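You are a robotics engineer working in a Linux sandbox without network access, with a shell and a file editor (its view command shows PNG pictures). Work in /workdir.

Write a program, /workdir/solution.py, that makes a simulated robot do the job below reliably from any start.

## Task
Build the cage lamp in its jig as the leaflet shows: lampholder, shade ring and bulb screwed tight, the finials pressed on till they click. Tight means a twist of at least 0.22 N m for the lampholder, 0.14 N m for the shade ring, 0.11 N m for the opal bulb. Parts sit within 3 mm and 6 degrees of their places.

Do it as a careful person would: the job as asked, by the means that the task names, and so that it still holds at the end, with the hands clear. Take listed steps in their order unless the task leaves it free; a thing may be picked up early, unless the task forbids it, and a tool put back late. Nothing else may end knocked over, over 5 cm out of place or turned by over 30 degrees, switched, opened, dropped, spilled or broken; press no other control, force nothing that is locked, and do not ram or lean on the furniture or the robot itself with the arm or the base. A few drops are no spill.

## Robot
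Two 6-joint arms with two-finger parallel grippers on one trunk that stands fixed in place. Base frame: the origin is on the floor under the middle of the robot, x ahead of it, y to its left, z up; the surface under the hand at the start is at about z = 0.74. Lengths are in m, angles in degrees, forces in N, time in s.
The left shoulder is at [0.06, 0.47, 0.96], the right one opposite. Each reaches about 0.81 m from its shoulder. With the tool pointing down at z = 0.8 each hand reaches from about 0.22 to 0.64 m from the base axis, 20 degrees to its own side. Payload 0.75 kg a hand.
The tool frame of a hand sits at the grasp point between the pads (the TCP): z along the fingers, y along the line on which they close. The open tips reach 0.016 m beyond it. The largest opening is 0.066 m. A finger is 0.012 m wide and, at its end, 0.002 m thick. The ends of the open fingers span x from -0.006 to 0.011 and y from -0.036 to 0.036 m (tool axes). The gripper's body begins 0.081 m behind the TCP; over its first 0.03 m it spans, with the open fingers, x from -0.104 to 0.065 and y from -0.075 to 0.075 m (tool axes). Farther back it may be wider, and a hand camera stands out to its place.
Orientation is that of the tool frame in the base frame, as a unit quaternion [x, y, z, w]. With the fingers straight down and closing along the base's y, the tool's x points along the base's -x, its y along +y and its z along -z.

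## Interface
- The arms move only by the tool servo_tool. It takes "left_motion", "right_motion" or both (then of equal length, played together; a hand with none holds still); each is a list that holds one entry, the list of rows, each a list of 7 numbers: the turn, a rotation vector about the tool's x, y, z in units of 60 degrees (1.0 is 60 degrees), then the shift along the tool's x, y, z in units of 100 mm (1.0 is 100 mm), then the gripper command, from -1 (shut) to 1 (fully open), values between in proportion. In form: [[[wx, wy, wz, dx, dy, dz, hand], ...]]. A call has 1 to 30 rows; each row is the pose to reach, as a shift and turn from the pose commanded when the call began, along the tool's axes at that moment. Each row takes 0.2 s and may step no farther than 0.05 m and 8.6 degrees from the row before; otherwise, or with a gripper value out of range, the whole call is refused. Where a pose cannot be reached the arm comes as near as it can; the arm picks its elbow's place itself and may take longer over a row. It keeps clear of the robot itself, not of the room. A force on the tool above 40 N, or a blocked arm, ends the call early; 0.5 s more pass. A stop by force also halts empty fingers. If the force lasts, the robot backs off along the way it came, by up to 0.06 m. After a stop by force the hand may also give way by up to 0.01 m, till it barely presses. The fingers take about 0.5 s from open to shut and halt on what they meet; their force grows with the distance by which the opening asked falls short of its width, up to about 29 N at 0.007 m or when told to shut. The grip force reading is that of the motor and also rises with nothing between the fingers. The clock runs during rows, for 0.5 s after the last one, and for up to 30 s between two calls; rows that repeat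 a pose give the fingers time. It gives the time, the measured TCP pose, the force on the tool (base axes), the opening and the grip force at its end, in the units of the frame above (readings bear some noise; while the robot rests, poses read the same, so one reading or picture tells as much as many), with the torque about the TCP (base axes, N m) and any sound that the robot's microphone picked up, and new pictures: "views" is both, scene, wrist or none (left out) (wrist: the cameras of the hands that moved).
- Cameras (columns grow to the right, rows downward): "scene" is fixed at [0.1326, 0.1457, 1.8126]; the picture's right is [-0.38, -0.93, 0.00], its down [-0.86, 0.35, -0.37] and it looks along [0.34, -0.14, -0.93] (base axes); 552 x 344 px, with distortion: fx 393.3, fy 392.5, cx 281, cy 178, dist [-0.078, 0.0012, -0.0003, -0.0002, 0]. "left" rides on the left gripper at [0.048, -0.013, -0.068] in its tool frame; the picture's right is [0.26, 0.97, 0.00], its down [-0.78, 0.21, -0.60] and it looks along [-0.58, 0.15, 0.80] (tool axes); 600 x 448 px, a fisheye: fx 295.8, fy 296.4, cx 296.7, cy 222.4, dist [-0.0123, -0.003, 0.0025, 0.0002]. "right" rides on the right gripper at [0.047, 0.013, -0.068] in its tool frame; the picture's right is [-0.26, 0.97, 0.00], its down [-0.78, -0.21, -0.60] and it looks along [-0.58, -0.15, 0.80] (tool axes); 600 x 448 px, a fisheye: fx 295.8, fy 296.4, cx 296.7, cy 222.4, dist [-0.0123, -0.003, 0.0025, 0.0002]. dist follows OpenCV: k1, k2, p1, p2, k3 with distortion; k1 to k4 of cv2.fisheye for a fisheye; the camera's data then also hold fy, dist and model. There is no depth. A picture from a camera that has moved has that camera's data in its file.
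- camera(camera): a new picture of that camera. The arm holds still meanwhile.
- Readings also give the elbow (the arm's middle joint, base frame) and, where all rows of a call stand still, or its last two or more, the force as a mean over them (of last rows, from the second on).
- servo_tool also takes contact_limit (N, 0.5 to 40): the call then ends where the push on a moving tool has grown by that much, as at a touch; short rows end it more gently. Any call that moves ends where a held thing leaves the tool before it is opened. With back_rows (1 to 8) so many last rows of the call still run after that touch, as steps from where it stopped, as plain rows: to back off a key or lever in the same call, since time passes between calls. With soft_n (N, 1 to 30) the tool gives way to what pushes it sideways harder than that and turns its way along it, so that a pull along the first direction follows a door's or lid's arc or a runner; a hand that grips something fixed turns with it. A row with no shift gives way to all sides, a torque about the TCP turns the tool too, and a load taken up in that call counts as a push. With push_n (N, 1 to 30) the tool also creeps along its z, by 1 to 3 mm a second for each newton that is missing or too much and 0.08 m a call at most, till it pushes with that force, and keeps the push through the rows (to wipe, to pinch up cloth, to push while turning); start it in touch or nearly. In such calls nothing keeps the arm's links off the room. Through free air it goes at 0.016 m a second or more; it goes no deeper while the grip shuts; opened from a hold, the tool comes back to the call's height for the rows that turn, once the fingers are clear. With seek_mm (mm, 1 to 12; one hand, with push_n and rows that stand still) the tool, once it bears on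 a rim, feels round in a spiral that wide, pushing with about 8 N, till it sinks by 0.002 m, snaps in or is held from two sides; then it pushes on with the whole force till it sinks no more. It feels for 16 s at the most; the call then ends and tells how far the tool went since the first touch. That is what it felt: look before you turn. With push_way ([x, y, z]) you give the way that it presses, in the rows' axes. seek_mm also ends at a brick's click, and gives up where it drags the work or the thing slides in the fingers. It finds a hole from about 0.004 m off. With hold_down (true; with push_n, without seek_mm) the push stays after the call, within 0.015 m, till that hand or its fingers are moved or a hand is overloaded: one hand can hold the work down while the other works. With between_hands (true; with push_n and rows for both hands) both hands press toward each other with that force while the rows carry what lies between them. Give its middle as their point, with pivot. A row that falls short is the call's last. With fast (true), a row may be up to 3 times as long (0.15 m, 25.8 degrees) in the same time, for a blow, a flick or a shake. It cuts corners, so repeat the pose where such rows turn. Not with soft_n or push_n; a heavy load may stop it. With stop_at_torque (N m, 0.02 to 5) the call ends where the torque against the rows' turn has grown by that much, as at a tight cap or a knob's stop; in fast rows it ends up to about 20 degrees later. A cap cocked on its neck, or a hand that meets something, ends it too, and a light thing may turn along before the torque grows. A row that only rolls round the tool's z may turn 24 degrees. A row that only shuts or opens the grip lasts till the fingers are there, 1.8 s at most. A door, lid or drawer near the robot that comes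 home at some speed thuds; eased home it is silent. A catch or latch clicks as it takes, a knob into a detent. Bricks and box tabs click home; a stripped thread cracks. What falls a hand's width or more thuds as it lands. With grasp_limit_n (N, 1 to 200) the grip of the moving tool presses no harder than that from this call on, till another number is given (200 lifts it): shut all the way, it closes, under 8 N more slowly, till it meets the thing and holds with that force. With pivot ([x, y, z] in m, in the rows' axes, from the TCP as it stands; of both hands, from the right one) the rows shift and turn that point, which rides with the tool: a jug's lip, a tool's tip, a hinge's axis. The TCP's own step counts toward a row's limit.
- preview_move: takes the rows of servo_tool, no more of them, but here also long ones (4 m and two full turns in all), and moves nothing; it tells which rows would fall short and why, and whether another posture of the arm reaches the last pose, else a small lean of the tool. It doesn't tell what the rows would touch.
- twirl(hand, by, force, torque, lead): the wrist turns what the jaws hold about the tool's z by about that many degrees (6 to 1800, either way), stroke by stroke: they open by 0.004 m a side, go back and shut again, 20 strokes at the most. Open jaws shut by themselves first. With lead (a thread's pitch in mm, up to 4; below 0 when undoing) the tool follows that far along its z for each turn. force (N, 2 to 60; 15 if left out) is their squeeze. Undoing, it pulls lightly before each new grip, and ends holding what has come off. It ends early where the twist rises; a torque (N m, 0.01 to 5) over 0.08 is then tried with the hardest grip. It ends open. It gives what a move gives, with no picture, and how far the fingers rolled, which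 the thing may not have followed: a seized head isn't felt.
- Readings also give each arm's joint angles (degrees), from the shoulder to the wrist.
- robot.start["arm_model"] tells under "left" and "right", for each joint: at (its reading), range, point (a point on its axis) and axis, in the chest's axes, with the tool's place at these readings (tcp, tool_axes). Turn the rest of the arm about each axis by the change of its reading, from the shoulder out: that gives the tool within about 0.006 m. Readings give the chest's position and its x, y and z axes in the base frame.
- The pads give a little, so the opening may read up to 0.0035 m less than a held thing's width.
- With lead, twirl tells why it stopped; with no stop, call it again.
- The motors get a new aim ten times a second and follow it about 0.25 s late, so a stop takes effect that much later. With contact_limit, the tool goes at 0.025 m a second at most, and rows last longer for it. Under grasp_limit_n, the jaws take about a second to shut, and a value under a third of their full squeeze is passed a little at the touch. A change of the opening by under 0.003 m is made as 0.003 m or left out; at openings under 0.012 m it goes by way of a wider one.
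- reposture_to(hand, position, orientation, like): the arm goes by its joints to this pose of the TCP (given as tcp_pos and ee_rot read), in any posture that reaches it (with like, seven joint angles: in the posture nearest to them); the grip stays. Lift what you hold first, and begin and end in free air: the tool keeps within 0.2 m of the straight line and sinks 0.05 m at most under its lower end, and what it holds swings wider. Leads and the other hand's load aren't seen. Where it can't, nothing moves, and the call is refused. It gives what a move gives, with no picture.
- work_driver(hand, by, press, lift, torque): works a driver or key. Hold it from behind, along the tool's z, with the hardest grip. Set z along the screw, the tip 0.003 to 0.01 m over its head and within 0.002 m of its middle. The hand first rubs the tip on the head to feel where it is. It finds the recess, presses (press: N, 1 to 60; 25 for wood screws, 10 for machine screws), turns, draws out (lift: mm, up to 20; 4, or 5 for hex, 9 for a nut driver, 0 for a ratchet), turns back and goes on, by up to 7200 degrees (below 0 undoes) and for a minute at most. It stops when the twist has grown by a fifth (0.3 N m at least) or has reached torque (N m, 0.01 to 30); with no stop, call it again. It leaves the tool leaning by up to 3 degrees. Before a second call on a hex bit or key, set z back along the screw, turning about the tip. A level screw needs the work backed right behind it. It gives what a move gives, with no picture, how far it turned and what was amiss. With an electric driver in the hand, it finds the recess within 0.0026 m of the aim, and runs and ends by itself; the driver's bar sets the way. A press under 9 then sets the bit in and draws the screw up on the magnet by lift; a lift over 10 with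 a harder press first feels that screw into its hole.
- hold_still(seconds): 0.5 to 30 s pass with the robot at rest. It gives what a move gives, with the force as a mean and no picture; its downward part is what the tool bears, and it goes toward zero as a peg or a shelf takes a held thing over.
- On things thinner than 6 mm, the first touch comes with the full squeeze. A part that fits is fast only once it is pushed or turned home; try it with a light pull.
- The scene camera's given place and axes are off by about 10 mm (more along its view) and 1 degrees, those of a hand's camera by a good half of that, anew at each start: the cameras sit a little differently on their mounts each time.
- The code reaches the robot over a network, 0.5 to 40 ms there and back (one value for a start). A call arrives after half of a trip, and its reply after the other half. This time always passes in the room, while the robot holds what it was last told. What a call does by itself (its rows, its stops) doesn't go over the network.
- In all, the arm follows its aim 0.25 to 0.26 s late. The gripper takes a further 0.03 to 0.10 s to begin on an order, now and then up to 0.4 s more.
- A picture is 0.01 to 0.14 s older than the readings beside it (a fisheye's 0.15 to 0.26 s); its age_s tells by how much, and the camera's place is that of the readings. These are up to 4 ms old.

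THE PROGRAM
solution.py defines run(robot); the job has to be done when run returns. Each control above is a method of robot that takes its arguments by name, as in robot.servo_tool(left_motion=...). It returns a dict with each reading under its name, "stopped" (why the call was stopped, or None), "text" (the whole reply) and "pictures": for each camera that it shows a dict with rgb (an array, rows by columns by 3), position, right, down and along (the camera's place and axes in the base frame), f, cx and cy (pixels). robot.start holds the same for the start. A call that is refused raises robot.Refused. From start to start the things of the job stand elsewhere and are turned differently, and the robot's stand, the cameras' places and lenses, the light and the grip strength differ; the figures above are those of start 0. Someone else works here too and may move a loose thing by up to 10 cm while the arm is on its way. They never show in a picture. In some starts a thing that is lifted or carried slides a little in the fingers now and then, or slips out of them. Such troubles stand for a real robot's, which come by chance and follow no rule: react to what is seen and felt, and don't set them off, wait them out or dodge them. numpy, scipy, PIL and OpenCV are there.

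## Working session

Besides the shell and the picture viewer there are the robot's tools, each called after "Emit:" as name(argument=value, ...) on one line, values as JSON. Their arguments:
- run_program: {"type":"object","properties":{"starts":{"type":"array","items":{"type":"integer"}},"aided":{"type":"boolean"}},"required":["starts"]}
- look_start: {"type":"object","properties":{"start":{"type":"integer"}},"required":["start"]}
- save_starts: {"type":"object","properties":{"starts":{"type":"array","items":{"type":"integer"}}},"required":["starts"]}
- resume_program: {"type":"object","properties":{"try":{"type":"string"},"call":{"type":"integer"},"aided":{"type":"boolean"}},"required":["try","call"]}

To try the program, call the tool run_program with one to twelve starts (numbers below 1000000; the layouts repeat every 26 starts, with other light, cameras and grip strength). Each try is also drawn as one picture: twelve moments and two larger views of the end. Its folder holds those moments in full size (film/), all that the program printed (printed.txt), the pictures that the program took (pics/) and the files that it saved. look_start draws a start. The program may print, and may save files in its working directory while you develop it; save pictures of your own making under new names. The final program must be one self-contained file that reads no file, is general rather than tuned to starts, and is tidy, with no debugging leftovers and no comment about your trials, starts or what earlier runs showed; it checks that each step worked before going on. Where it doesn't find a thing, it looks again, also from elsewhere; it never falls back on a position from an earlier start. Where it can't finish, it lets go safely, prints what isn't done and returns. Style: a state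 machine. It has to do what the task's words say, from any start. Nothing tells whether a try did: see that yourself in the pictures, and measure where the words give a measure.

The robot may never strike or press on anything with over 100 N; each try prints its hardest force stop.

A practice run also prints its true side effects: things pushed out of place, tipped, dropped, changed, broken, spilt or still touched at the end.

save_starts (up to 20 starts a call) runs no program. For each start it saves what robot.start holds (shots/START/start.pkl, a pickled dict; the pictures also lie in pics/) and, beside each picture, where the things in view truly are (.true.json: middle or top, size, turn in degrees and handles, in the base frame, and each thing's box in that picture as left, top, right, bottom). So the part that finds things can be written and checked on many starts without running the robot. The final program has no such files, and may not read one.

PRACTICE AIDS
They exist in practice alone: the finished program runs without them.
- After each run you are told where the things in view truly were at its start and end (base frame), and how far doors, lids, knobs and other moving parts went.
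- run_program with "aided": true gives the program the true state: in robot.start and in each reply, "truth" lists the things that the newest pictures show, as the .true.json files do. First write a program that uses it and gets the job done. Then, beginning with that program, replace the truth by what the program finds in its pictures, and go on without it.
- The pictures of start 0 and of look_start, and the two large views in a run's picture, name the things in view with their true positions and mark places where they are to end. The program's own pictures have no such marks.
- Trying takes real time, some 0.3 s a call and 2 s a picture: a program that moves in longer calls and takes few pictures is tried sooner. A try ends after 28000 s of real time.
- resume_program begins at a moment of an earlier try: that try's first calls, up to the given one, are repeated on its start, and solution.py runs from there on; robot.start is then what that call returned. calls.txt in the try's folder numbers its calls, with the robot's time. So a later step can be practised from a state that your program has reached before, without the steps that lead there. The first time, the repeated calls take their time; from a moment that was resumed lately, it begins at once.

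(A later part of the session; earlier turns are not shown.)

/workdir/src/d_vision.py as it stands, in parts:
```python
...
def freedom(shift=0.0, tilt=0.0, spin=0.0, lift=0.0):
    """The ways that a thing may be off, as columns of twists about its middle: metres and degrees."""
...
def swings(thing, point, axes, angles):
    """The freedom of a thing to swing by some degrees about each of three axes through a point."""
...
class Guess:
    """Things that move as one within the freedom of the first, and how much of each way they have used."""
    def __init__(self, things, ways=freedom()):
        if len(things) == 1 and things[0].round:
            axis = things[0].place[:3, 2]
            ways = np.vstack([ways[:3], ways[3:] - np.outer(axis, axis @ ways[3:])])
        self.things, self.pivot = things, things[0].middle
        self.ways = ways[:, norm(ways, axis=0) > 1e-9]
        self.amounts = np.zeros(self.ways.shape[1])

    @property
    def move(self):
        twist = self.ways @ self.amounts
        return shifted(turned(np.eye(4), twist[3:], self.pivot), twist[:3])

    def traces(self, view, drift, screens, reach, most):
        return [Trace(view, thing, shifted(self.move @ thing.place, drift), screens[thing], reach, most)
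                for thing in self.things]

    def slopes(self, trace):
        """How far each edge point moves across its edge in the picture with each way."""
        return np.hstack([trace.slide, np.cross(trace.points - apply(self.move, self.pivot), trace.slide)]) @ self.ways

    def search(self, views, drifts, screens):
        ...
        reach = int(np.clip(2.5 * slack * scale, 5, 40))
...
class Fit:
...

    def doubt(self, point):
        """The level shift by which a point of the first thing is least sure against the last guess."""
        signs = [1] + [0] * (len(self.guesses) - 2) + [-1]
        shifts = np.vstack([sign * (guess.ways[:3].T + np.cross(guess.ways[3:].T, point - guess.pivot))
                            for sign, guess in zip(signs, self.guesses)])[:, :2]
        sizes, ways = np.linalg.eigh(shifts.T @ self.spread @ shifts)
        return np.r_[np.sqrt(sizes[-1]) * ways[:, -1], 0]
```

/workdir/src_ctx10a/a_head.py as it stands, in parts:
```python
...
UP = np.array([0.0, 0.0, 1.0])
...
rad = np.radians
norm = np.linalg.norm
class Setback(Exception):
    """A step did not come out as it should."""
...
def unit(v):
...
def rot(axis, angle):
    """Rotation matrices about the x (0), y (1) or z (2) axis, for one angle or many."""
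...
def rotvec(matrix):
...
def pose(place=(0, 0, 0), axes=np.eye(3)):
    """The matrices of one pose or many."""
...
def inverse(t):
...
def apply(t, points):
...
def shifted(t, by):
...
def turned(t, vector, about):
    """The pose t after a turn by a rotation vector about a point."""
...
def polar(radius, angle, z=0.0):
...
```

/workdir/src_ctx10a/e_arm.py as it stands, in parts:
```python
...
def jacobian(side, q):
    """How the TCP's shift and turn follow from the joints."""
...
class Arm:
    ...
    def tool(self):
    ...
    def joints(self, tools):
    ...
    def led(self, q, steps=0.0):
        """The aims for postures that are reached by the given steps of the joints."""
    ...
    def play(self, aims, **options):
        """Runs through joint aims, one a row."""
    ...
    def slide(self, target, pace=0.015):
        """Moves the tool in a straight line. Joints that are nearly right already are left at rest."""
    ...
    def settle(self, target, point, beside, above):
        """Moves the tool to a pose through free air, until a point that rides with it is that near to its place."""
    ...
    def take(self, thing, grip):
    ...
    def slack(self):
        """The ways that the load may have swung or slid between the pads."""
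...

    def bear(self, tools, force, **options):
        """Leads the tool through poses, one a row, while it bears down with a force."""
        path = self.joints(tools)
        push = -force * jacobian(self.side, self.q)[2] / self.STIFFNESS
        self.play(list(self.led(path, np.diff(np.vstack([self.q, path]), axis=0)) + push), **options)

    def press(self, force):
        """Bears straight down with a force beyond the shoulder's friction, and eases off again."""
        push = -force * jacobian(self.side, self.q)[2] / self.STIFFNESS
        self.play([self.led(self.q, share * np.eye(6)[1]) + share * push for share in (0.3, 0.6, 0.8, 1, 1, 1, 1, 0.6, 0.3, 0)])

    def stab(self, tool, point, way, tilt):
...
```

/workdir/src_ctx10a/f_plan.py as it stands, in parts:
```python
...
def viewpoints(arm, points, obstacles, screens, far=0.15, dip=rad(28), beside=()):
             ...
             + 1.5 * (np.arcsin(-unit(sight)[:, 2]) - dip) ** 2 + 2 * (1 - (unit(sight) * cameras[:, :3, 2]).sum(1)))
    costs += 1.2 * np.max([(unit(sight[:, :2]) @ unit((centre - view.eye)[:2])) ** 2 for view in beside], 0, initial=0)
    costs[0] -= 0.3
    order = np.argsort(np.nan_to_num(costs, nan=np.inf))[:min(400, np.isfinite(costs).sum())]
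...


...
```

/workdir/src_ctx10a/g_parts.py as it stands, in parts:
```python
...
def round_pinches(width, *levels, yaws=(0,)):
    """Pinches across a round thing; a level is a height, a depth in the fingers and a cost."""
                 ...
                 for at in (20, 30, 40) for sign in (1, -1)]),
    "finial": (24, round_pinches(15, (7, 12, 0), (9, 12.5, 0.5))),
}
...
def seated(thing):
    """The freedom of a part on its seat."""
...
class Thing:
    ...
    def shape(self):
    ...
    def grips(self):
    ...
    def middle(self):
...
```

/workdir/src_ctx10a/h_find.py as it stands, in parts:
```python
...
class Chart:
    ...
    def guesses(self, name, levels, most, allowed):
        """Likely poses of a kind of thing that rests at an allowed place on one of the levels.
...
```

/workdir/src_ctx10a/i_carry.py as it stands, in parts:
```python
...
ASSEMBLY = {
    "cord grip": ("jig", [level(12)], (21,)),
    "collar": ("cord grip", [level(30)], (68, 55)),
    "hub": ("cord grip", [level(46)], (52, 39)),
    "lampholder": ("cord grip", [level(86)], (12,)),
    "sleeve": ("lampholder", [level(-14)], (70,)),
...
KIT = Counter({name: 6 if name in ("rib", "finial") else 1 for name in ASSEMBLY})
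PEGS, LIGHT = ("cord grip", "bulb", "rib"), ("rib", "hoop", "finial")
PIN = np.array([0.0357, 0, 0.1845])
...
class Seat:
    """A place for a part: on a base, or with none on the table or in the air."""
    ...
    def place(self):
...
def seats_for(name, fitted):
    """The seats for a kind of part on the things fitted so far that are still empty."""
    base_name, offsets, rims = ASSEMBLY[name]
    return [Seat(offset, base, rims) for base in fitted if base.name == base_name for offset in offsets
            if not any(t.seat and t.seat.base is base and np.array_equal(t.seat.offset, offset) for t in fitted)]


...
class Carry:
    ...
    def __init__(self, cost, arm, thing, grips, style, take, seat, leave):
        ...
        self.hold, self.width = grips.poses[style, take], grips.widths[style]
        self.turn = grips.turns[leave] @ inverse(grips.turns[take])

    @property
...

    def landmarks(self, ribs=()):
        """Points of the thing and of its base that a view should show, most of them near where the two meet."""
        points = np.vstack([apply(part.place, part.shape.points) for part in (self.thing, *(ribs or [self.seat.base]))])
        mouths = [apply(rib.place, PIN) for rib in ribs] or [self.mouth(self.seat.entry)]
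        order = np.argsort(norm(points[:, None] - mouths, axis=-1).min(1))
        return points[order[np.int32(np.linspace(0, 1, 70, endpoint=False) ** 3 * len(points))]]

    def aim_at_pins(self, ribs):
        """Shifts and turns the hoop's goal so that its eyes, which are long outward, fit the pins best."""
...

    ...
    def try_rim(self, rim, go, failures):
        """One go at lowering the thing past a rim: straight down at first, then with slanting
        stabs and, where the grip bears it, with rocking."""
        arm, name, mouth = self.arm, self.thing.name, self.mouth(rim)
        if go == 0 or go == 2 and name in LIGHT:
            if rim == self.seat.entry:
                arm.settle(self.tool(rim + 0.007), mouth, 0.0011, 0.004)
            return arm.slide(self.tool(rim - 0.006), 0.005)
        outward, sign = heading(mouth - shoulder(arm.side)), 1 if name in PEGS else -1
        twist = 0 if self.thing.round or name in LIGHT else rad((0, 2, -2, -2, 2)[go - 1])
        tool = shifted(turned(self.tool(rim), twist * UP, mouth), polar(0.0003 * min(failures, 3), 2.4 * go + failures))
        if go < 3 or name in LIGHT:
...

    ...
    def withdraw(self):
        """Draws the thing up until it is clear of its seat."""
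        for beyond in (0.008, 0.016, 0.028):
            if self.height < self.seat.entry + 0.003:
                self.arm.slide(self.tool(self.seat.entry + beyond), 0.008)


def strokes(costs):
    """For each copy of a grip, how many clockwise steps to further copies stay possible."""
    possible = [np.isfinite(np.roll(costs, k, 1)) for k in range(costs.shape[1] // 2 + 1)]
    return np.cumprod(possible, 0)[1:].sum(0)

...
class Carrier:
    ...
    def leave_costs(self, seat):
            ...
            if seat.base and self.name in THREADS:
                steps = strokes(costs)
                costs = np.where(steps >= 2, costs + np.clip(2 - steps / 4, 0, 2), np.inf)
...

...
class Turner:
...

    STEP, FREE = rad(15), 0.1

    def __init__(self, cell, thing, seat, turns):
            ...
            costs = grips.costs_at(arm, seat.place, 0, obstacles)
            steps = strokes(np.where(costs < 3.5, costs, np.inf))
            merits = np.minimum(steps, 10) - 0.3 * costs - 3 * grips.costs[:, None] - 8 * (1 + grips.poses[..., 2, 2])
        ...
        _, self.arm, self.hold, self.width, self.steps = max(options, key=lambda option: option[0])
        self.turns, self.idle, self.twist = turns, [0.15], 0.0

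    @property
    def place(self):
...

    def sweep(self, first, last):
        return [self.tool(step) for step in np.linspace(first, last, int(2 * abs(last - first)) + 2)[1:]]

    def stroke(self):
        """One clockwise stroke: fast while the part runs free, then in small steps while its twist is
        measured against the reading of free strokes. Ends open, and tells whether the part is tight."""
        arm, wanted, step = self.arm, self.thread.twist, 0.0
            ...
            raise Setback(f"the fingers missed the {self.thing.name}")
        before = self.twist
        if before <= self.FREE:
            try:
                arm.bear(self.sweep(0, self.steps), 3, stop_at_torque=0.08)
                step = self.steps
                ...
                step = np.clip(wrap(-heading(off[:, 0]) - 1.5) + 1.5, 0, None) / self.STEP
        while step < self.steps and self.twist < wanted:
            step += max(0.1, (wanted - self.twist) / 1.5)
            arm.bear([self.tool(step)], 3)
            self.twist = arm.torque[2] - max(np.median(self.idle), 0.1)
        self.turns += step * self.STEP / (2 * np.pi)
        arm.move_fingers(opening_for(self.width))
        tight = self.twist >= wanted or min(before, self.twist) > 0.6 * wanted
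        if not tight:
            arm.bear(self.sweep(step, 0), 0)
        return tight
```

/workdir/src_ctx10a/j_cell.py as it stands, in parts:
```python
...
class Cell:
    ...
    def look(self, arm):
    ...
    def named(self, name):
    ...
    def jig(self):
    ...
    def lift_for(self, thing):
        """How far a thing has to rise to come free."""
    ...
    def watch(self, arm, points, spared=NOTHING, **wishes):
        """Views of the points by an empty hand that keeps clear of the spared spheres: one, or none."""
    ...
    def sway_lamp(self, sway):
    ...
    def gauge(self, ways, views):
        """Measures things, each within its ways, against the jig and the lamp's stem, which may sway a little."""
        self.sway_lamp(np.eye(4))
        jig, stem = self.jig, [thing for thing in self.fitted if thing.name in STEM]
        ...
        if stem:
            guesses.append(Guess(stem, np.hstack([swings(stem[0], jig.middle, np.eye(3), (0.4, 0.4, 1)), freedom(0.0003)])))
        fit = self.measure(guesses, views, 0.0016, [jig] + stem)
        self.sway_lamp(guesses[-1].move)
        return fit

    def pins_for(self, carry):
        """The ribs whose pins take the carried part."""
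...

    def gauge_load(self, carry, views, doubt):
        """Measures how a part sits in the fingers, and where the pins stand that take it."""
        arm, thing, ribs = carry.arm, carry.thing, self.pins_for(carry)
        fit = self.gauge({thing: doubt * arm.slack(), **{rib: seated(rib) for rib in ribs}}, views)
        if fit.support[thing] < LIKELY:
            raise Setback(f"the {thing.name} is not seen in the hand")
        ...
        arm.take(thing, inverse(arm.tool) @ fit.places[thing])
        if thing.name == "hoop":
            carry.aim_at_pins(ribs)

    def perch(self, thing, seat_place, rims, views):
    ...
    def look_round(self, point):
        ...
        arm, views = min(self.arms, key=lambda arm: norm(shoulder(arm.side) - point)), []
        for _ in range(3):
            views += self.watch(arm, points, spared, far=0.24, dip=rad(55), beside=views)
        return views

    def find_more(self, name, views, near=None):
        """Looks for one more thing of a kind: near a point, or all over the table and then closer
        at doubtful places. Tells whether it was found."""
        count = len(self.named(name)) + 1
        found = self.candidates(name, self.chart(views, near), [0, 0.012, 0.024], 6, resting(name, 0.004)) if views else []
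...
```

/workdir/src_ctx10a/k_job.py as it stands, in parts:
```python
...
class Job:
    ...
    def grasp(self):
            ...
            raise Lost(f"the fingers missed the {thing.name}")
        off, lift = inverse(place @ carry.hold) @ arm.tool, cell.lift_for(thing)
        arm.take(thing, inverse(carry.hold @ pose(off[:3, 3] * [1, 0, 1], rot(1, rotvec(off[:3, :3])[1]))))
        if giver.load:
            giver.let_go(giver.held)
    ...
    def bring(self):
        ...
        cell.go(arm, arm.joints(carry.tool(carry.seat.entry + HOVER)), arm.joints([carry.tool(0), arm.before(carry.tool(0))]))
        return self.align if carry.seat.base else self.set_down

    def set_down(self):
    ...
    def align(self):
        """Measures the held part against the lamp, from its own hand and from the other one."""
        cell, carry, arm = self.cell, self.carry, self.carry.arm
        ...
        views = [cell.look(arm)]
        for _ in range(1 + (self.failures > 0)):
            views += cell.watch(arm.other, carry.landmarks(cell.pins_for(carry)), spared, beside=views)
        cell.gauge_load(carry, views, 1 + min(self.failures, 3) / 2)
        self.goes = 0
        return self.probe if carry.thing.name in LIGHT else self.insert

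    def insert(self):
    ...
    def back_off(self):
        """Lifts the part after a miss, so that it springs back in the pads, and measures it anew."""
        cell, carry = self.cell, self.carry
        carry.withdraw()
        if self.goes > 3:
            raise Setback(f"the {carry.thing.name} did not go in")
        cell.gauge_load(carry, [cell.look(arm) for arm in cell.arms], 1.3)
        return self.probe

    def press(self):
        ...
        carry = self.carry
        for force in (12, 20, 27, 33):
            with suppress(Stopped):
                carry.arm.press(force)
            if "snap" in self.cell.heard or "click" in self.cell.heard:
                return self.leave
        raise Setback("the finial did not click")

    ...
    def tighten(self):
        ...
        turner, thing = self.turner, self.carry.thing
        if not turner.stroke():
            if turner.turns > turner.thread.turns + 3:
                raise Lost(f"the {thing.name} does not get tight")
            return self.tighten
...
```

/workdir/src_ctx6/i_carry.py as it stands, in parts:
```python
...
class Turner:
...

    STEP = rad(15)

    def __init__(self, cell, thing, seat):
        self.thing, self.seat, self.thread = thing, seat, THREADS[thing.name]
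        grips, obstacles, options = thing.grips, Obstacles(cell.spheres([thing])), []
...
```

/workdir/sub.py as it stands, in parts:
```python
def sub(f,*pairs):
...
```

View /workdir/v/a.png

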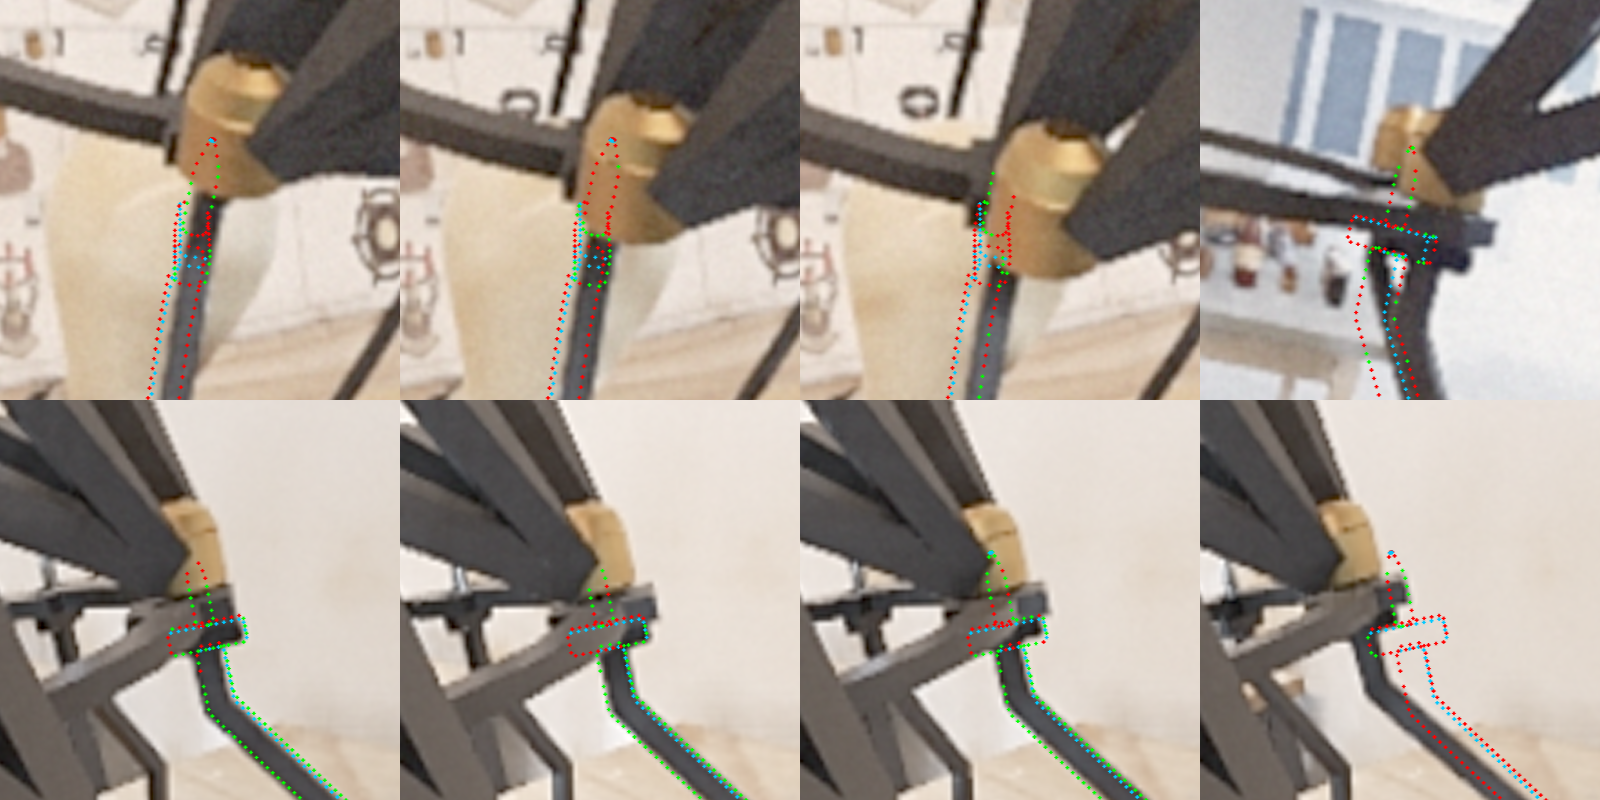

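```bash
cd /workdir; export OMP_NUM_THREADS=1; python - <<'E'
from sub import sub
sub('src/d_vision.py','''    def doubt(self, point):
        """The level shift by which a point of the first thing is least sure against the last guess."""
        signs = [1] + [0] * (len(self.guesses) - 2) + [-1]
        shifts = np.vstack([sign * (guess.ways[:3].T + np.cross(guess.ways[3:].T, point - guess.pivot))
                            for sign, guess in zip(signs, self.guesses)])[:, :2]
''','''    def doubt(self, thing, base, point):
        """The level shift by which a point of a thing is least sure against a base."""
        shifts = np.vstack([((thing in guess.things) - (base in guess.things))
                            * (guess.ways[:3].T + np.cross(guess.ways[3:].T, point - guess.pivot))
                            for guess in self.guesses])[:, :2]
''')
sub('src/e_arm.py','''    def press(self, force):
        """Bears straight down with a force beyond the shoulder's friction, and eases off again."""
        push = -force * jacobian(self.side, self.q)[2] / self.STIFFNESS
        self.play([self.led(self.q, share * np.eye(6)[1]) + share * push for share in (0.3, 0.6, 0.8, 1, 1, 1, 1, 0.6, 0.3, 0)])
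''','''    def press(self, tool, point, force, wiggle):
        """Bears down with a force beyond the shoulder's friction, wiggles by some degrees about a point, and eases off."""
        circle = [turned(tool, polar(rad(wiggle), angle), point) for angle in np.linspace(0, 7, 4 + 2 * wiggle)]
        shares = np.r_[0.3, 0.6, 0.8, np.ones(len(circle)), 0.6, 0.3, 0][:, None]
        self.play(self.led(self.joints([tool] * 3 + circle + [tool] * 3), shares * np.eye(6)[1]) + shares * self.push(force))
''','''    def bear(self, tools, force, **options):''','''    def push(self, force):
        """How far the aims have to lie beyond a posture for the tool to bear down with a force."""
        return -force * jacobian(self.side, self.q)[2] / self.STIFFNESS

    def bear(self, tools, force, **options):''','''        push = -force * jacobian(self.side, self.q)[2] / self.STIFFNESS
        self.play(list(self.led(path, np.diff(np.vstack([self.q, path]), axis=0)) + push), **options)''',
'''        self.play(self.led(path, np.diff(np.vstack([self.q, path]), axis=0)) + self.push(force), **options)''')
sub('src/f_plan.py','''    costs += 1.2 * np.max([(unit(sight[:, :2]) @ unit((centre - view.eye)[:2])) ** 2 for view in beside], 0, initial=0)
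''','''    for view in beside:
        alike = (unit(sight[:, :2]) @ unit((centre - view.eye)[:2])) ** 2
        costs += np.where((alike > 0.8) & (view.linkage is arm.linkage), np.inf, 1.2 * alike)
''')
sub('src/g_parts.py','round_pinches(15, (7, 12, 0), (9, 12.5, 0.5))','round_pinches(15, (9, 12.5, 0), (10, 12.5, 0.5))')
sub('src/i_carry.py','''    """The seats for a kind of part on the things fitted so far that are still empty."""
    base_name, offsets, rims = ASSEMBLY[name]
    return [Seat(offset, base, rims) for base in fitted if base.name == base_name for offset in offsets
            if not any(t.seat and t.seat.base is base and np.array_equal(t.seat.offset, offset) for t in fitted)]
''','''    """The seats for a kind of part on the things fitted so far that are still empty, far ones first."""
    base_name, offsets, rims = ASSEMBLY[name]
    bases = sorted((thing for thing in fitted if thing.name == base_name), key=lambda thing: -thing.middle[0])
    return [Seat(offset, base, rims) for base in bases for offset in offsets
            if not any(t.seat and t.seat.base is base and np.array_equal(t.seat.offset, offset) for t in fitted)]
''','''        self.turn = grips.turns[leave] @ inverse(grips.turns[take])
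''','''        self.turn, self.doubt = grips.turns[leave] @ inverse(grips.turns[take]), np.zeros(3)
''','''    @property
    def height(self):
        """How far the thing is over its seat; of the hoop, its highest eye."""
        slant = 0.076 * norm(np.cross(self.thing.place[:3, 2], self.seat.axis)) if self.thing.name == "hoop" else 0
        return (self.thing.place - self.goal)[:3, 3] @ self.seat.axis + slant
''','''    @property
    def slant(self):
        """How far the hoop's eyes lie over and under its middle."""
        return 0.076 * norm(np.cross(self.thing.place[:3, 2], self.seat.axis)) if self.thing.name == "hoop" else 0

    @property
    def height(self):
        """How far the thing is over its seat; of the hoop, its highest eye."""
        return (self.thing.place - self.goal)[:3, 3] @ self.seat.axis + self.slant
''','''    def landmarks(self, ribs=()):
        """Points of the thing and of its base that a view should show, most of them near where the two meet."""
        points = np.vstack([apply(part.place, part.shape.points) for part in (self.thing, *(ribs or [self.seat.base]))])
        mouths = [apply(rib.place, PIN) for rib in ribs] or [self.mouth(self.seat.entry)]
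        order = np.argsort(norm(points[:, None] - mouths, axis=-1).min(1))
''','''    def meetings(self, ribs):
        """The things that take the thing, each with the point where they meet."""
        return {rib: apply(rib.place, PIN) for rib in ribs} or {self.seat.base: self.mouth(self.seat.entry)}

    def landmarks(self, ribs=()):
        """Points of the thing and of its base that a view should show, most of them near where the two meet."""
        meetings = self.meetings(ribs)
        points = np.vstack([apply(part.place, part.shape.points) for part in (self.thing, *meetings)])
        order = np.argsort(cdist(points, list(meetings.values())).min(1))
''','''    def aim_at_pins(self, ribs):''','''    def square_up(self):
        """Takes the thing as held flat between the pads, within which it can only have slid and swung."""
        off = inverse(self.thing.place @ self.hold) @ self.arm.tool
        self.arm.grip = inverse(self.hold @ pose(off[:3, 3] * [1, 0, 1], rot(1, rotvec(off[:3, :3])[1])))
        self.thing.place = self.arm.tool @ self.arm.grip

    def aim_at_pins(self, ribs):''',
'''        stabs and, where the grip bears it, with rocking."""
        arm, name, mouth = self.arm, self.thing.name, self.mouth(rim)
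        if go == 0 or go == 2 and name in LIGHT:
            if rim == self.seat.entry:
                arm.settle(self.tool(rim + 0.007), mouth, 0.0011, 0.004)
            return arm.slide(self.tool(rim - 0.006), 0.005)
''','''        stabs and, where the grip bears it, with rocking. Later goes aim aside, the way that the views leave in doubt."""
        arm, name, mouth = self.arm, self.thing.name, self.mouth(rim)
        aside = (polar(0.0003 * min(failures, 3), 2.4 * go + failures)
                 + (go > 1) * (-1) ** (go + failures) * min(1.3 + failures / 2, 2.3) * self.doubt)
        if go == 0 or go == 2 and name in LIGHT:
            if rim == self.seat.entry:
                arm.settle(shifted(self.tool(rim + 0.009), aside), mouth, 0.0011, 0.004)
            return arm.slide(shifted(self.tool(rim - 0.006), aside), 0.005)
''','''twist * UP, mouth), polar(0.0003 * min(failures, 3), 2.4 * go + failures))''','''twist * UP, mouth), aside)''',
'''        for beyond in (0.008, 0.016, 0.028):
            if self.height < self.seat.entry + 0.003:
                self.arm.slide(self.tool(self.seat.entry + beyond), 0.008)


def strokes(costs):
    """For each copy of a grip, how many clockwise steps to further copies stay possible."""
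    possible = [np.isfinite(np.roll(costs, k, 1)) for k in range(costs.shape[1] // 2 + 1)]
''','''        for beyond in (0.01, 0.016, 0.028):
            clear = self.height - 2 * self.slant - self.seat.entry
            if clear < 0.005:
                self.arm.slide(shifted(self.arm.tool, (beyond - clear) * self.seat.axis), 0.008)


def strokes(arm, tools, costs):
    """For each copy of a grip, how many clockwise steps to further copies stay possible."""
    postures = arm.linkage.joints(tools)
    onward = np.isfinite(np.roll(costs, 1, 1)) & (np.abs(np.roll(postures, 1, 1) - postures).max(-1) < 1)
    possible = [np.isfinite(costs)] + [np.roll(onward, k, 1) for k in range(costs.shape[1] // 2)]
''','steps = strokes(costs)','steps = strokes(arm, seat.place @ self.grips.poses, costs)',
'steps = strokes(np.where(costs < 3.5, costs, np.inf))','steps = strokes(arm, seat.place @ grips.poses, np.where(costs < 3.5, costs, np.inf))',
'''    STEP, FREE = rad(15), 0.1
''','''    STEP = rad(15)
    FREE, FIRM = 0.1, 0.33  # Twists: of a part that runs free, and of one on which the pads may begin to slip.
    SPRING = 2.6  # The twist that the wrist builds up in one step against a part that stands.
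''','''        self.turns, self.idle, self.twist = turns, [0.15], 0.0
''','''        self.turns, self.idle, self.twist, self.firm_steps = turns, [0.15], 0.0, 0.0

    @property
    def tight(self):
        return self.twist >= self.thread.twist or self.firm_steps > 1.3
''','''    def sweep(self, first, last):
        return [self.tool(step) for step in np.linspace(first, last, int(2 * abs(last - first)) + 2)[1:]]
''','''    def sweep(self, first, last, rows=2):
        return [self.tool(step) for step in np.linspace(first, last, int(rows * abs(last - first)) + 2)[1:]]
''','''        """One clockwise stroke: fast while the part runs free, then in small steps while its twist is
        measured against the reading of free strokes. Ends open, and tells whether the part is tight."""''',
'''        """One clockwise stroke: in one sweep while the part runs free, slowly near its thread's end, then in
        small steps while its twist is measured against the reading of free strokes. Ends open."""''',
'''        before = self.twist
        if before <= self.FREE:
            try:
                arm.bear(self.sweep(0, self.steps), 3, stop_at_torque=0.08)''','''        if self.twist <= self.FREE:
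            near_end = self.turns + self.steps * self.STEP / (2 * np.pi) > self.thread.turns - 0.2
            try:
                arm.bear(self.sweep(0, self.steps, 4 if near_end else 2), 3, stop_at_torque=0.08)''',
'''        while step < self.steps and self.twist < wanted:
            step += max(0.1, (wanted - self.twist) / 1.5)
            arm.bear([self.tool(step)], 3)
            self.twist = arm.torque[2] - max(np.median(self.idle), 0.1)
''','''        while step < self.steps and not self.tight:
            more = max(wanted - self.twist, wanted / 2) / self.SPRING
            step += more
            arm.bear([self.tool(step)], 3)
            self.twist = arm.torque[2] - max(np.median(self.idle), 0.1)
            self.firm_steps += more * (self.twist > self.FIRM)
''','''        tight = self.twist >= wanted or min(before, self.twist) > 0.6 * wanted
        if not tight:
            arm.bear(self.sweep(step, 0), 0)
        return tight''','''        if not self.tight:
            arm.bear(self.sweep(step, 0), 0)''')
sub('src/j_cell.py','''        """Measures things, each within its ways, against the jig and the lamp's stem, which may sway a little."""
''','''        """Measures things, each within its ways, against the jig and the lamp's stem. The stem may sway a little,
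        and it may have turned for good in its socket, which shows until the ribs cover their slots."""
''','''            guesses.append(Guess(stem, np.hstack([swings(stem[0], jig.middle, np.eye(3), (0.4, 0.4, 1)), freedom(0.0003)])))
''','''            spin = 0 if seats_for("finial", self.fitted)[5:] or self.named("hoop")[0].seat else 2
            guesses.append(Guess(stem, np.hstack([swings(stem[0], jig.middle, np.eye(3), (0.4, 0.4, spin)), freedom(0.0003)])))
''','''        self.sway_lamp(guesses[-1].move)
''','''        self.sway_lamp(guesses[-1].move)
        self.sway = self.sway @ turned(np.eye(4), -rotvec(self.sway[:3, :3]) * UP, jig.middle)
''','''    def gauge_load(self, carry, views, doubt):
        """Measures how a part sits in the fingers, and where the pins stand that take it."""
        arm, thing, ribs = carry.arm, carry.thing, self.pins_for(carry)
        fit = self.gauge({thing: doubt * arm.slack(), **{rib: seated(rib) for rib in ribs}}, views)
''','''    def gauge_load(self, carry, views, slack):
        """Measures how a part sits in the fingers, and where the pins stand that take it."""
        arm, thing, ribs = carry.arm, carry.thing, self.pins_for(carry)
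        if thing.name == "rib":
            carry.square_up()
        for rib in ribs:
            rib.place = pose(rib.seat.place[:3, 3], rib.place[:3, :3])
        fit = self.gauge({thing: slack * arm.slack(), **{rib: seated(rib) for rib in ribs}}, views)
''','''        if thing.name == "hoop":
            carry.aim_at_pins(ribs)
''','''        carry.doubt = max((fit.doubt(thing, *meeting) for meeting in carry.meetings(ribs).items()), key=norm)
        if thing.name == "hoop":
            carry.aim_at_pins(ribs)
''')
sub('src/j_cell.py','''            spin = 0 if seats_for("finial", self.fitted)[5:] or self.named("hoop")[0].seat else 2
''','''            spin = 2 * (sum(thing.name == "rib" for thing in self.fitted) < KIT["rib"])
''')
sub('src/k_job.py','''        off, lift = inverse(place @ carry.hold) @ arm.tool, cell.lift_for(thing)
        arm.take(thing, inverse(carry.hold @ pose(off[:3, 3] * [1, 0, 1], rot(1, rotvec(off[:3, :3])[1]))))
''','''        lift = cell.lift_for(thing)
        arm.take(thing, inverse(arm.tool) @ place)
        carry.square_up()
''','''        return self.align if carry.seat.base else self.set_down
''','''        self.goes = 0
        return self.align if carry.seat.base else self.set_down
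''','''        """Measures the held part against the lamp, from its own hand and from the other one."""''',
'''        """Measures the held part against the lamp: from its own hand, and from the other one at as many sides as it takes."""''',
'''        for _ in range(1 + (self.failures > 0)):
            views += cell.watch(arm.other, carry.landmarks(cell.pins_for(carry)), spared, beside=views)
        cell.gauge_load(carry, views, 1 + min(self.failures, 3) / 2)
        self.goes = 0
''','''        for _ in range(3):
            more = cell.watch(arm.other, carry.landmarks(cell.pins_for(carry)), spared, beside=views)
            if more or len(views) == 1:
                views += more
                cell.gauge_load(carry, views, 1 + 0.3 * (self.goes > 0) + min(self.failures, 3) / 3)
            if not more or norm(carry.doubt) < (0.0004 if self.failures else 0.0006):
                break
''','''        """Lifts the part after a miss, so that it springs back in the pads, and measures it anew."""
        cell, carry = self.cell, self.carry
        carry.withdraw()
        if self.goes > 3:
            raise Setback(f"the {carry.thing.name} did not go in")
        cell.gauge_load(carry, [cell.look(arm) for arm in cell.arms], 1.3)
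        return self.probe
''','''        """Lifts the part after a miss, so that it springs back in the pads."""
        self.carry.withdraw()
        if self.goes > 3:
            raise Setback(f"the {self.carry.thing.name} did not go in")
        return self.align
''','''        for force in (12, 20, 27, 33):
            with suppress(Stopped):
                carry.arm.press(force)
            if "snap" in self.cell.heard or "click" in self.cell.heard:
                return self.leave
''','''        for force, wiggle in ((12, 0), (17, 3), (22, 4)):
            if not carry.arm.emptied:
                with suppress(Stopped):
                    carry.arm.press(carry.tool(carry.height), carry.thing.middle, force, wiggle)
            if "snap" in self.cell.heard or "click" in self.cell.heard:
                return self.leave
''','''        if not turner.stroke():
''','''        turner.stroke()
        if not turner.tight:
''')
E
cat mock.py; cat exp/pm.sh
```

```text
from dev import *
import traceback
class Robot:
    """kinematic stand-in: the arms follow their aims exactly"""
    def __init__(s):
        s.t=0; s.calls=0; s.pics=0; s.cmd={k:forward(k,posture(k,*PARK)) for k in SIDES}; s.w={k:.066 for k in SIDES}; s.job=None
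        s.start=s.reply(); s.start['pictures']={k:s.pic(k) for k in SIDES}
    def mount(s,k):
        g=SIDES[k]; return pose([.048,.013*g,-.068],Rotation.from_matrix(np.array([[-.26*g,.97,0],[-.78,-.21*g,-.6],[-.58,-.15*g,.8]]).T).as_matrix())
    def now(s,k):
        q=backward(k,s.cmd[k]); 
        if s.job: a=[a for a in s.job.cell.arms if a.side==k][0]; q=2*q-a.led(q)
        return forward(k,q)
    def pic(s,k):
        c=s.now(k)@s.mount(k)
        return dict(position=c[:3,3],right=c[:3,0],down=c[:3,1],along=c[:3,2],f=295.8,fy=296.4,cx=296.7,cy=222.4,dist=[-.0123,-.003,.0025,.0002],rgb=np.zeros((448,600,3),np.uint8))
    def reply(s):
        r=dict(stopped=None,text='click',time_s=s.t); s.calls+=1
        for k in SIDES:
            t=s.now(k); r.update({k+'_tcp_pos':t[:3,3],k+'_ee_rot':Rotation.from_matrix(t[:3,:3]).as_quat(),k+'_width':s.w[k],k+'_ft_force':[0,0,0],k+'_torque':[0,0,0]})
        return r
    def camera(s,camera): s.pics+=1; return dict(pictures={camera:s.pic(camera)})
    def reposture_to(s,hand,position,orientation,like): s.cmd[hand]=pose(position,Rotation.from_quat(orientation).as_matrix()); s.t+=.8; return s.reply()
    def servo_tool(s,**k):
        for side in SIDES:
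            if side+'_motion' in k:
                rows=np.array(k[side+'_motion'][0]); assert len(rows)<=30 and np.isfinite(rows).all(); r=rows[-1]
                s.cmd[side]=s.cmd[side]@pose(r[3:6]*.1,turn(r[:3]*rad(60))); s.t+=.2*len(rows)+.5
                w=(r[6]+1)/2*.066
                if 'stop_at_torque' in k: s.job.turner.twist=9; s.job.turner.turns=4
                s.w[side]=w if w>0 else (s.w[side] if s.shut.get(side) else s.job.carry.width-.001); s.shut[side]=w==0
        return s.reply()
    shut={}
    class Refused(Exception): pass
class FakeFit:
    def __init__(s,guesses,views):
        s.places={t:t.place for g in guesses for t in g.things}; s.support={t:.8 for t in s.places}; s.drifts=np.zeros((len(views),3))
Cell.measure=lambda s,g,v,*a:FakeFit(g,v)
import dev
_route=dev.route; STATS=[]
def _r(arm,goal,ob,margin=0.022):
    t=time.time(); p=_route(arm,goal,ob,margin)
    STATS.append((time.time()-t,margin,-1 if p is None else len(p),0 if p is None else travel(np.vstack([arm.q,p])[1:],np.vstack([arm.q,p])[:-1]).sum()/max(.05,travel(arm.q,goal)))); return p
dev.route=_r
def mock(n,verbose=True,hook=None):
    r=Robot(); job=Job(r); r.job=job; c=job.cell
    c.things=[Thing(a,b) for a,b in pickle.load(open('/workdir/shots/%d/found.pkl'%n,'rb'))]; c.floor=TABLE
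    for a,e in zip(c.arms,pickle.load(open('/workdir/shots/%d/errors.pkl'%n,'rb'))): a.linkage.errors=e
    for a in c.arms: a.read(r.reply()); a.take_aim()
    state=job.tidy; t0=time.time(); line=''
    while state:
        t1=time.time(); name=state.__name__
        try: state=state()
        except Setback as e:
            print(n,'SETBACK in',name,e); break
        if verbose and name in('choose','tidy') and state==job.fetch:
            def d(k):
                a=k.thing.place@k.hold; b=k.goal@k.hold
                return '%s%.1f(%d>%d)'%(k.arm.side[0],k.cost,np.degrees(np.arccos(-.99999*a[2,2])),np.degrees(np.arccos(-.99999*b[2,2])))
            line+=' %s:%s%s'%(job.carry.thing.name[:4],'+'.join(d(k) for k in job.carries),'' if job.carries[-1].seat.base else '*')
        if hook: hook(job,name)
        if time.time()-t1>4: line+=' [%s %.0fs]'%(name,time.time()-t1)
    print(n,c.jig.place[:2,3],'cpu %.0f sim %.0f calls %d pics %d'%(time.time()-t0,r.t,r.calls,r.pics),line,flush=True)
    print('   routes %d, %.0fs, slow:'%(len(STATS),sum(s[0] for s in STATS)),' '.join('%.0fs/%g/%d/%.1f'%s for s in STATS if s[0]>1.5 or s[2]<0)); STATS.clear()
    return job
if __name__=='__main__':
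    for n in sys.argv[1:]: mock(int(n))
#!/bin/bash
# mock on many layouts, two at a time
cd /workdir; export OMP_NUM_THREADS=1; mkdir -p v/mock; for n in "$@"; do echo $n; done | xargs -P 2 -I{} sh -c 'timeout 900 python mock.py {} > v/mock/{}.txt 2>&1'; for n in "$@"; do cat v/mock/$n.txt; done
```

```bash
cd /workdir && ls && wc -l src/* && cat mock.py && cat exp/pm.sh && cat mkdev.sh mk.sh
```

```text
__pycache__
ba.py
ba2.py
cal0.pkl
cfg.json
crop.py
dev.py
exp
free.pkl
geo.py
ins.py
kfit.py
lg.sh
m.pkl
mk.sh
mkdev.sh
mock.py
mont.py
pics
probe.pkl
rep.py
runs
shapes_try.py
shots
showfit.py
solution.py
src
src_ctx10a
src_ctx6
src_ctx8
src_ctx9
start0
sub.py
t.py
tab.py
tt.py
tune.py
v
x.pkl
x0.pkl
   163 src/a_head.py
   227 src/b_views.py
   167 src/c_shapes.py
   192 src/d_vision.py
   218 src/e_arm.py
   175 src/f_plan.py
    92 src/g_parts.py
   107 src/h_find.py
   361 src/i_carry.py
   257 src/j_cell.py
   310 src/k_job.py
  2269 total
from dev import *
import traceback
class Robot:
    """kinematic stand-in: the arms follow their aims exactly"""
    def __init__(s):
        s.t=0; s.calls=0; s.pics=0; s.cmd={k:forward(k,posture(k,*PARK)) for k in SIDES}; s.w={k:.066 for k in SIDES}; s.job=None
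        s.start=s.reply(); s.start['pictures']={k:s.pic(k) for k in SIDES}
    def mount(s,k):
        g=SIDES[k]; return pose([.048,.013*g,-.068],Rotation.from_matrix(np.array([[-.26*g,.97,0],[-.78,-.21*g,-.6],[-.58,-.15*g,.8]]).T).as_matrix())
    def now(s,k):
        q=backward(k,s.cmd[k]); 
        if s.job: a=[a for a in s.job.cell.arms if a.side==k][0]; q=2*q-a.led(q)
        return forward(k,q)
    def pic(s,k):
        c=s.now(k)@s.mount(k)
        return dict(position=c[:3,3],right=c[:3,0],down=c[:3,1],along=c[:3,2],f=295.8,fy=296.4,cx=296.7,cy=222.4,dist=[-.0123,-.003,.0025,.0002],rgb=np.zeros((448,600,3),np.uint8))
    def reply(s):
        r=dict(stopped=None,text='click',time_s=s.t); s.calls+=1
        for k in SIDES:
            t=s.now(k); r.update({k+'_tcp_pos':t[:3,3],k+'_ee_rot':Rotation.from_matrix(t[:3,:3]).as_quat(),k+'_width':s.w[k],k+'_ft_force':[0,0,0],k+'_torque':[0,0,0]})
        return r
    def camera(s,camera): s.pics+=1; return dict(pictures={camera:s.pic(camera)})
    def reposture_to(s,hand,position,orientation,like): s.cmd[hand]=pose(position,Rotation.from_quat(orientation).as_matrix()); s.t+=.8; return s.reply()
    def servo_tool(s,**k):
        for side in SIDES:
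            if side+'_motion' in k:
                rows=np.array(k[side+'_motion'][0]); assert len(rows)<=30 and np.isfinite(rows).all(); r=rows[-1]
                s.cmd[side]=s.cmd[side]@pose(r[3:6]*.1,turn(r[:3]*rad(60))); s.t+=.2*len(rows)+.5
                w=(r[6]+1)/2*.066
                if 'stop_at_torque' in k: s.job.turner.twist=9; s.job.turner.turns=4
                s.w[side]=w if w>0 else (s.w[side] if s.shut.get(side) else s.job.carry.width-.001); s.shut[side]=w==0
        return s.reply()
    shut={}
    class Refused(Exception): pass
class FakeFit:
    def __init__(s,guesses,views):
        s.places={t:t.place for g in guesses for t in g.things}; s.support={t:.8 for t in s.places}; s.drifts=np.zeros((len(views),3))
Cell.measure=lambda s,g,v,*a:FakeFit(g,v)
import dev
_route=dev.route; STATS=[]
def _r(arm,goal,ob,margin=0.022):
    t=time.time(); p=_route(arm,goal,ob,margin)
    STATS.append((time.time()-t,margin,-1 if p is None else len(p),0 if p is None else travel(np.vstack([arm.q,p])[1:],np.vstack([arm.q,p])[:-1]).sum()/max(.05,travel(arm.q,goal)))); return p
dev.route=_r
def mock(n,verbose=True,hook=None):
    r=Robot(); job=Job(r); r.job=job; c=job.cell
    c.things=[Thing(a,b) for a,b in pickle.load(open('/workdir/shots/%d/found.pkl'%n,'rb'))]; c.floor=TABLE
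    for a,e in zip(c.arms,pickle.load(open('/workdir/shots/%d/errors.pkl'%n,'rb'))): a.linkage.errors=e
    for a in c.arms: a.read(r.reply()); a.take_aim()
    state=job.tidy; t0=time.time(); line=''
    while state:
        t1=time.time(); name=state.__name__
        try: state=state()
        except Setback as e:
            print(n,'SETBACK in',name,e); break
        if verbose and name in('choose','tidy') and state==job.fetch:
            def d(k):
                a=k.thing.place@k.hold; b=k.goal@k.hold
                return '%s%.1f(%d>%d)'%(k.arm.side[0],k.cost,np.degrees(np.arccos(-.99999*a[2,2])),np.degrees(np.arccos(-.99999*b[2,2])))
            line+=' %s:%s%s'%(job.carry.thing.name[:4],'+'.join(d(k) for k in job.carries),'' if job.carries[-1].seat.base else '*')
        if hook: hook(job,name)
        if time.time()-t1>4: line+=' [%s %.0fs]'%(name,time.time()-t1)
    print(n,c.jig.place[:2,3],'cpu %.0f sim %.0f calls %d pics %d'%(time.time()-t0,r.t,r.calls,r.pics),line,flush=True)
    print('   routes %d, %.0fs, slow:'%(len(STATS),sum(s[0] for s in STATS)),' '.join('%.0fs/%g/%d/%.1f'%s for s in STATS if s[0]>1.5 or s[2]<0)); STATS.clear()
    return job
if __name__=='__main__':
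    for n in sys.argv[1:]: mock(int(n))
#!/bin/bash
# mock on many layouts, two at a time
cd /workdir; export OMP_NUM_THREADS=1; mkdir -p v/mock; for n in "$@"; do echo $n; done | xargs -P 2 -I{} sh -c 'timeout 900 python mock.py {} > v/mock/{}.txt 2>&1'; for n in "$@"; do cat v/mock/$n.txt; done
#!/bin/bash
# mkdev.sh 'cfg json' [extra files] -> solution.py with the recorder
cd /workdir; echo "${1:-{\}}" > cfg.json; shift; ./mk.sh src/[a-y]_*.py "$@" exp/rec.py; python -m py_compile solution.py
#!/bin/bash
# mk.sh files... -> solution.py
cd /workdir; python - "$@" <<'P'
import sys
open('solution.py','w').write('\n\n'.join(open(f).read().rstrip('\n')+'\n' for f in sys.argv[1:]))
P
```

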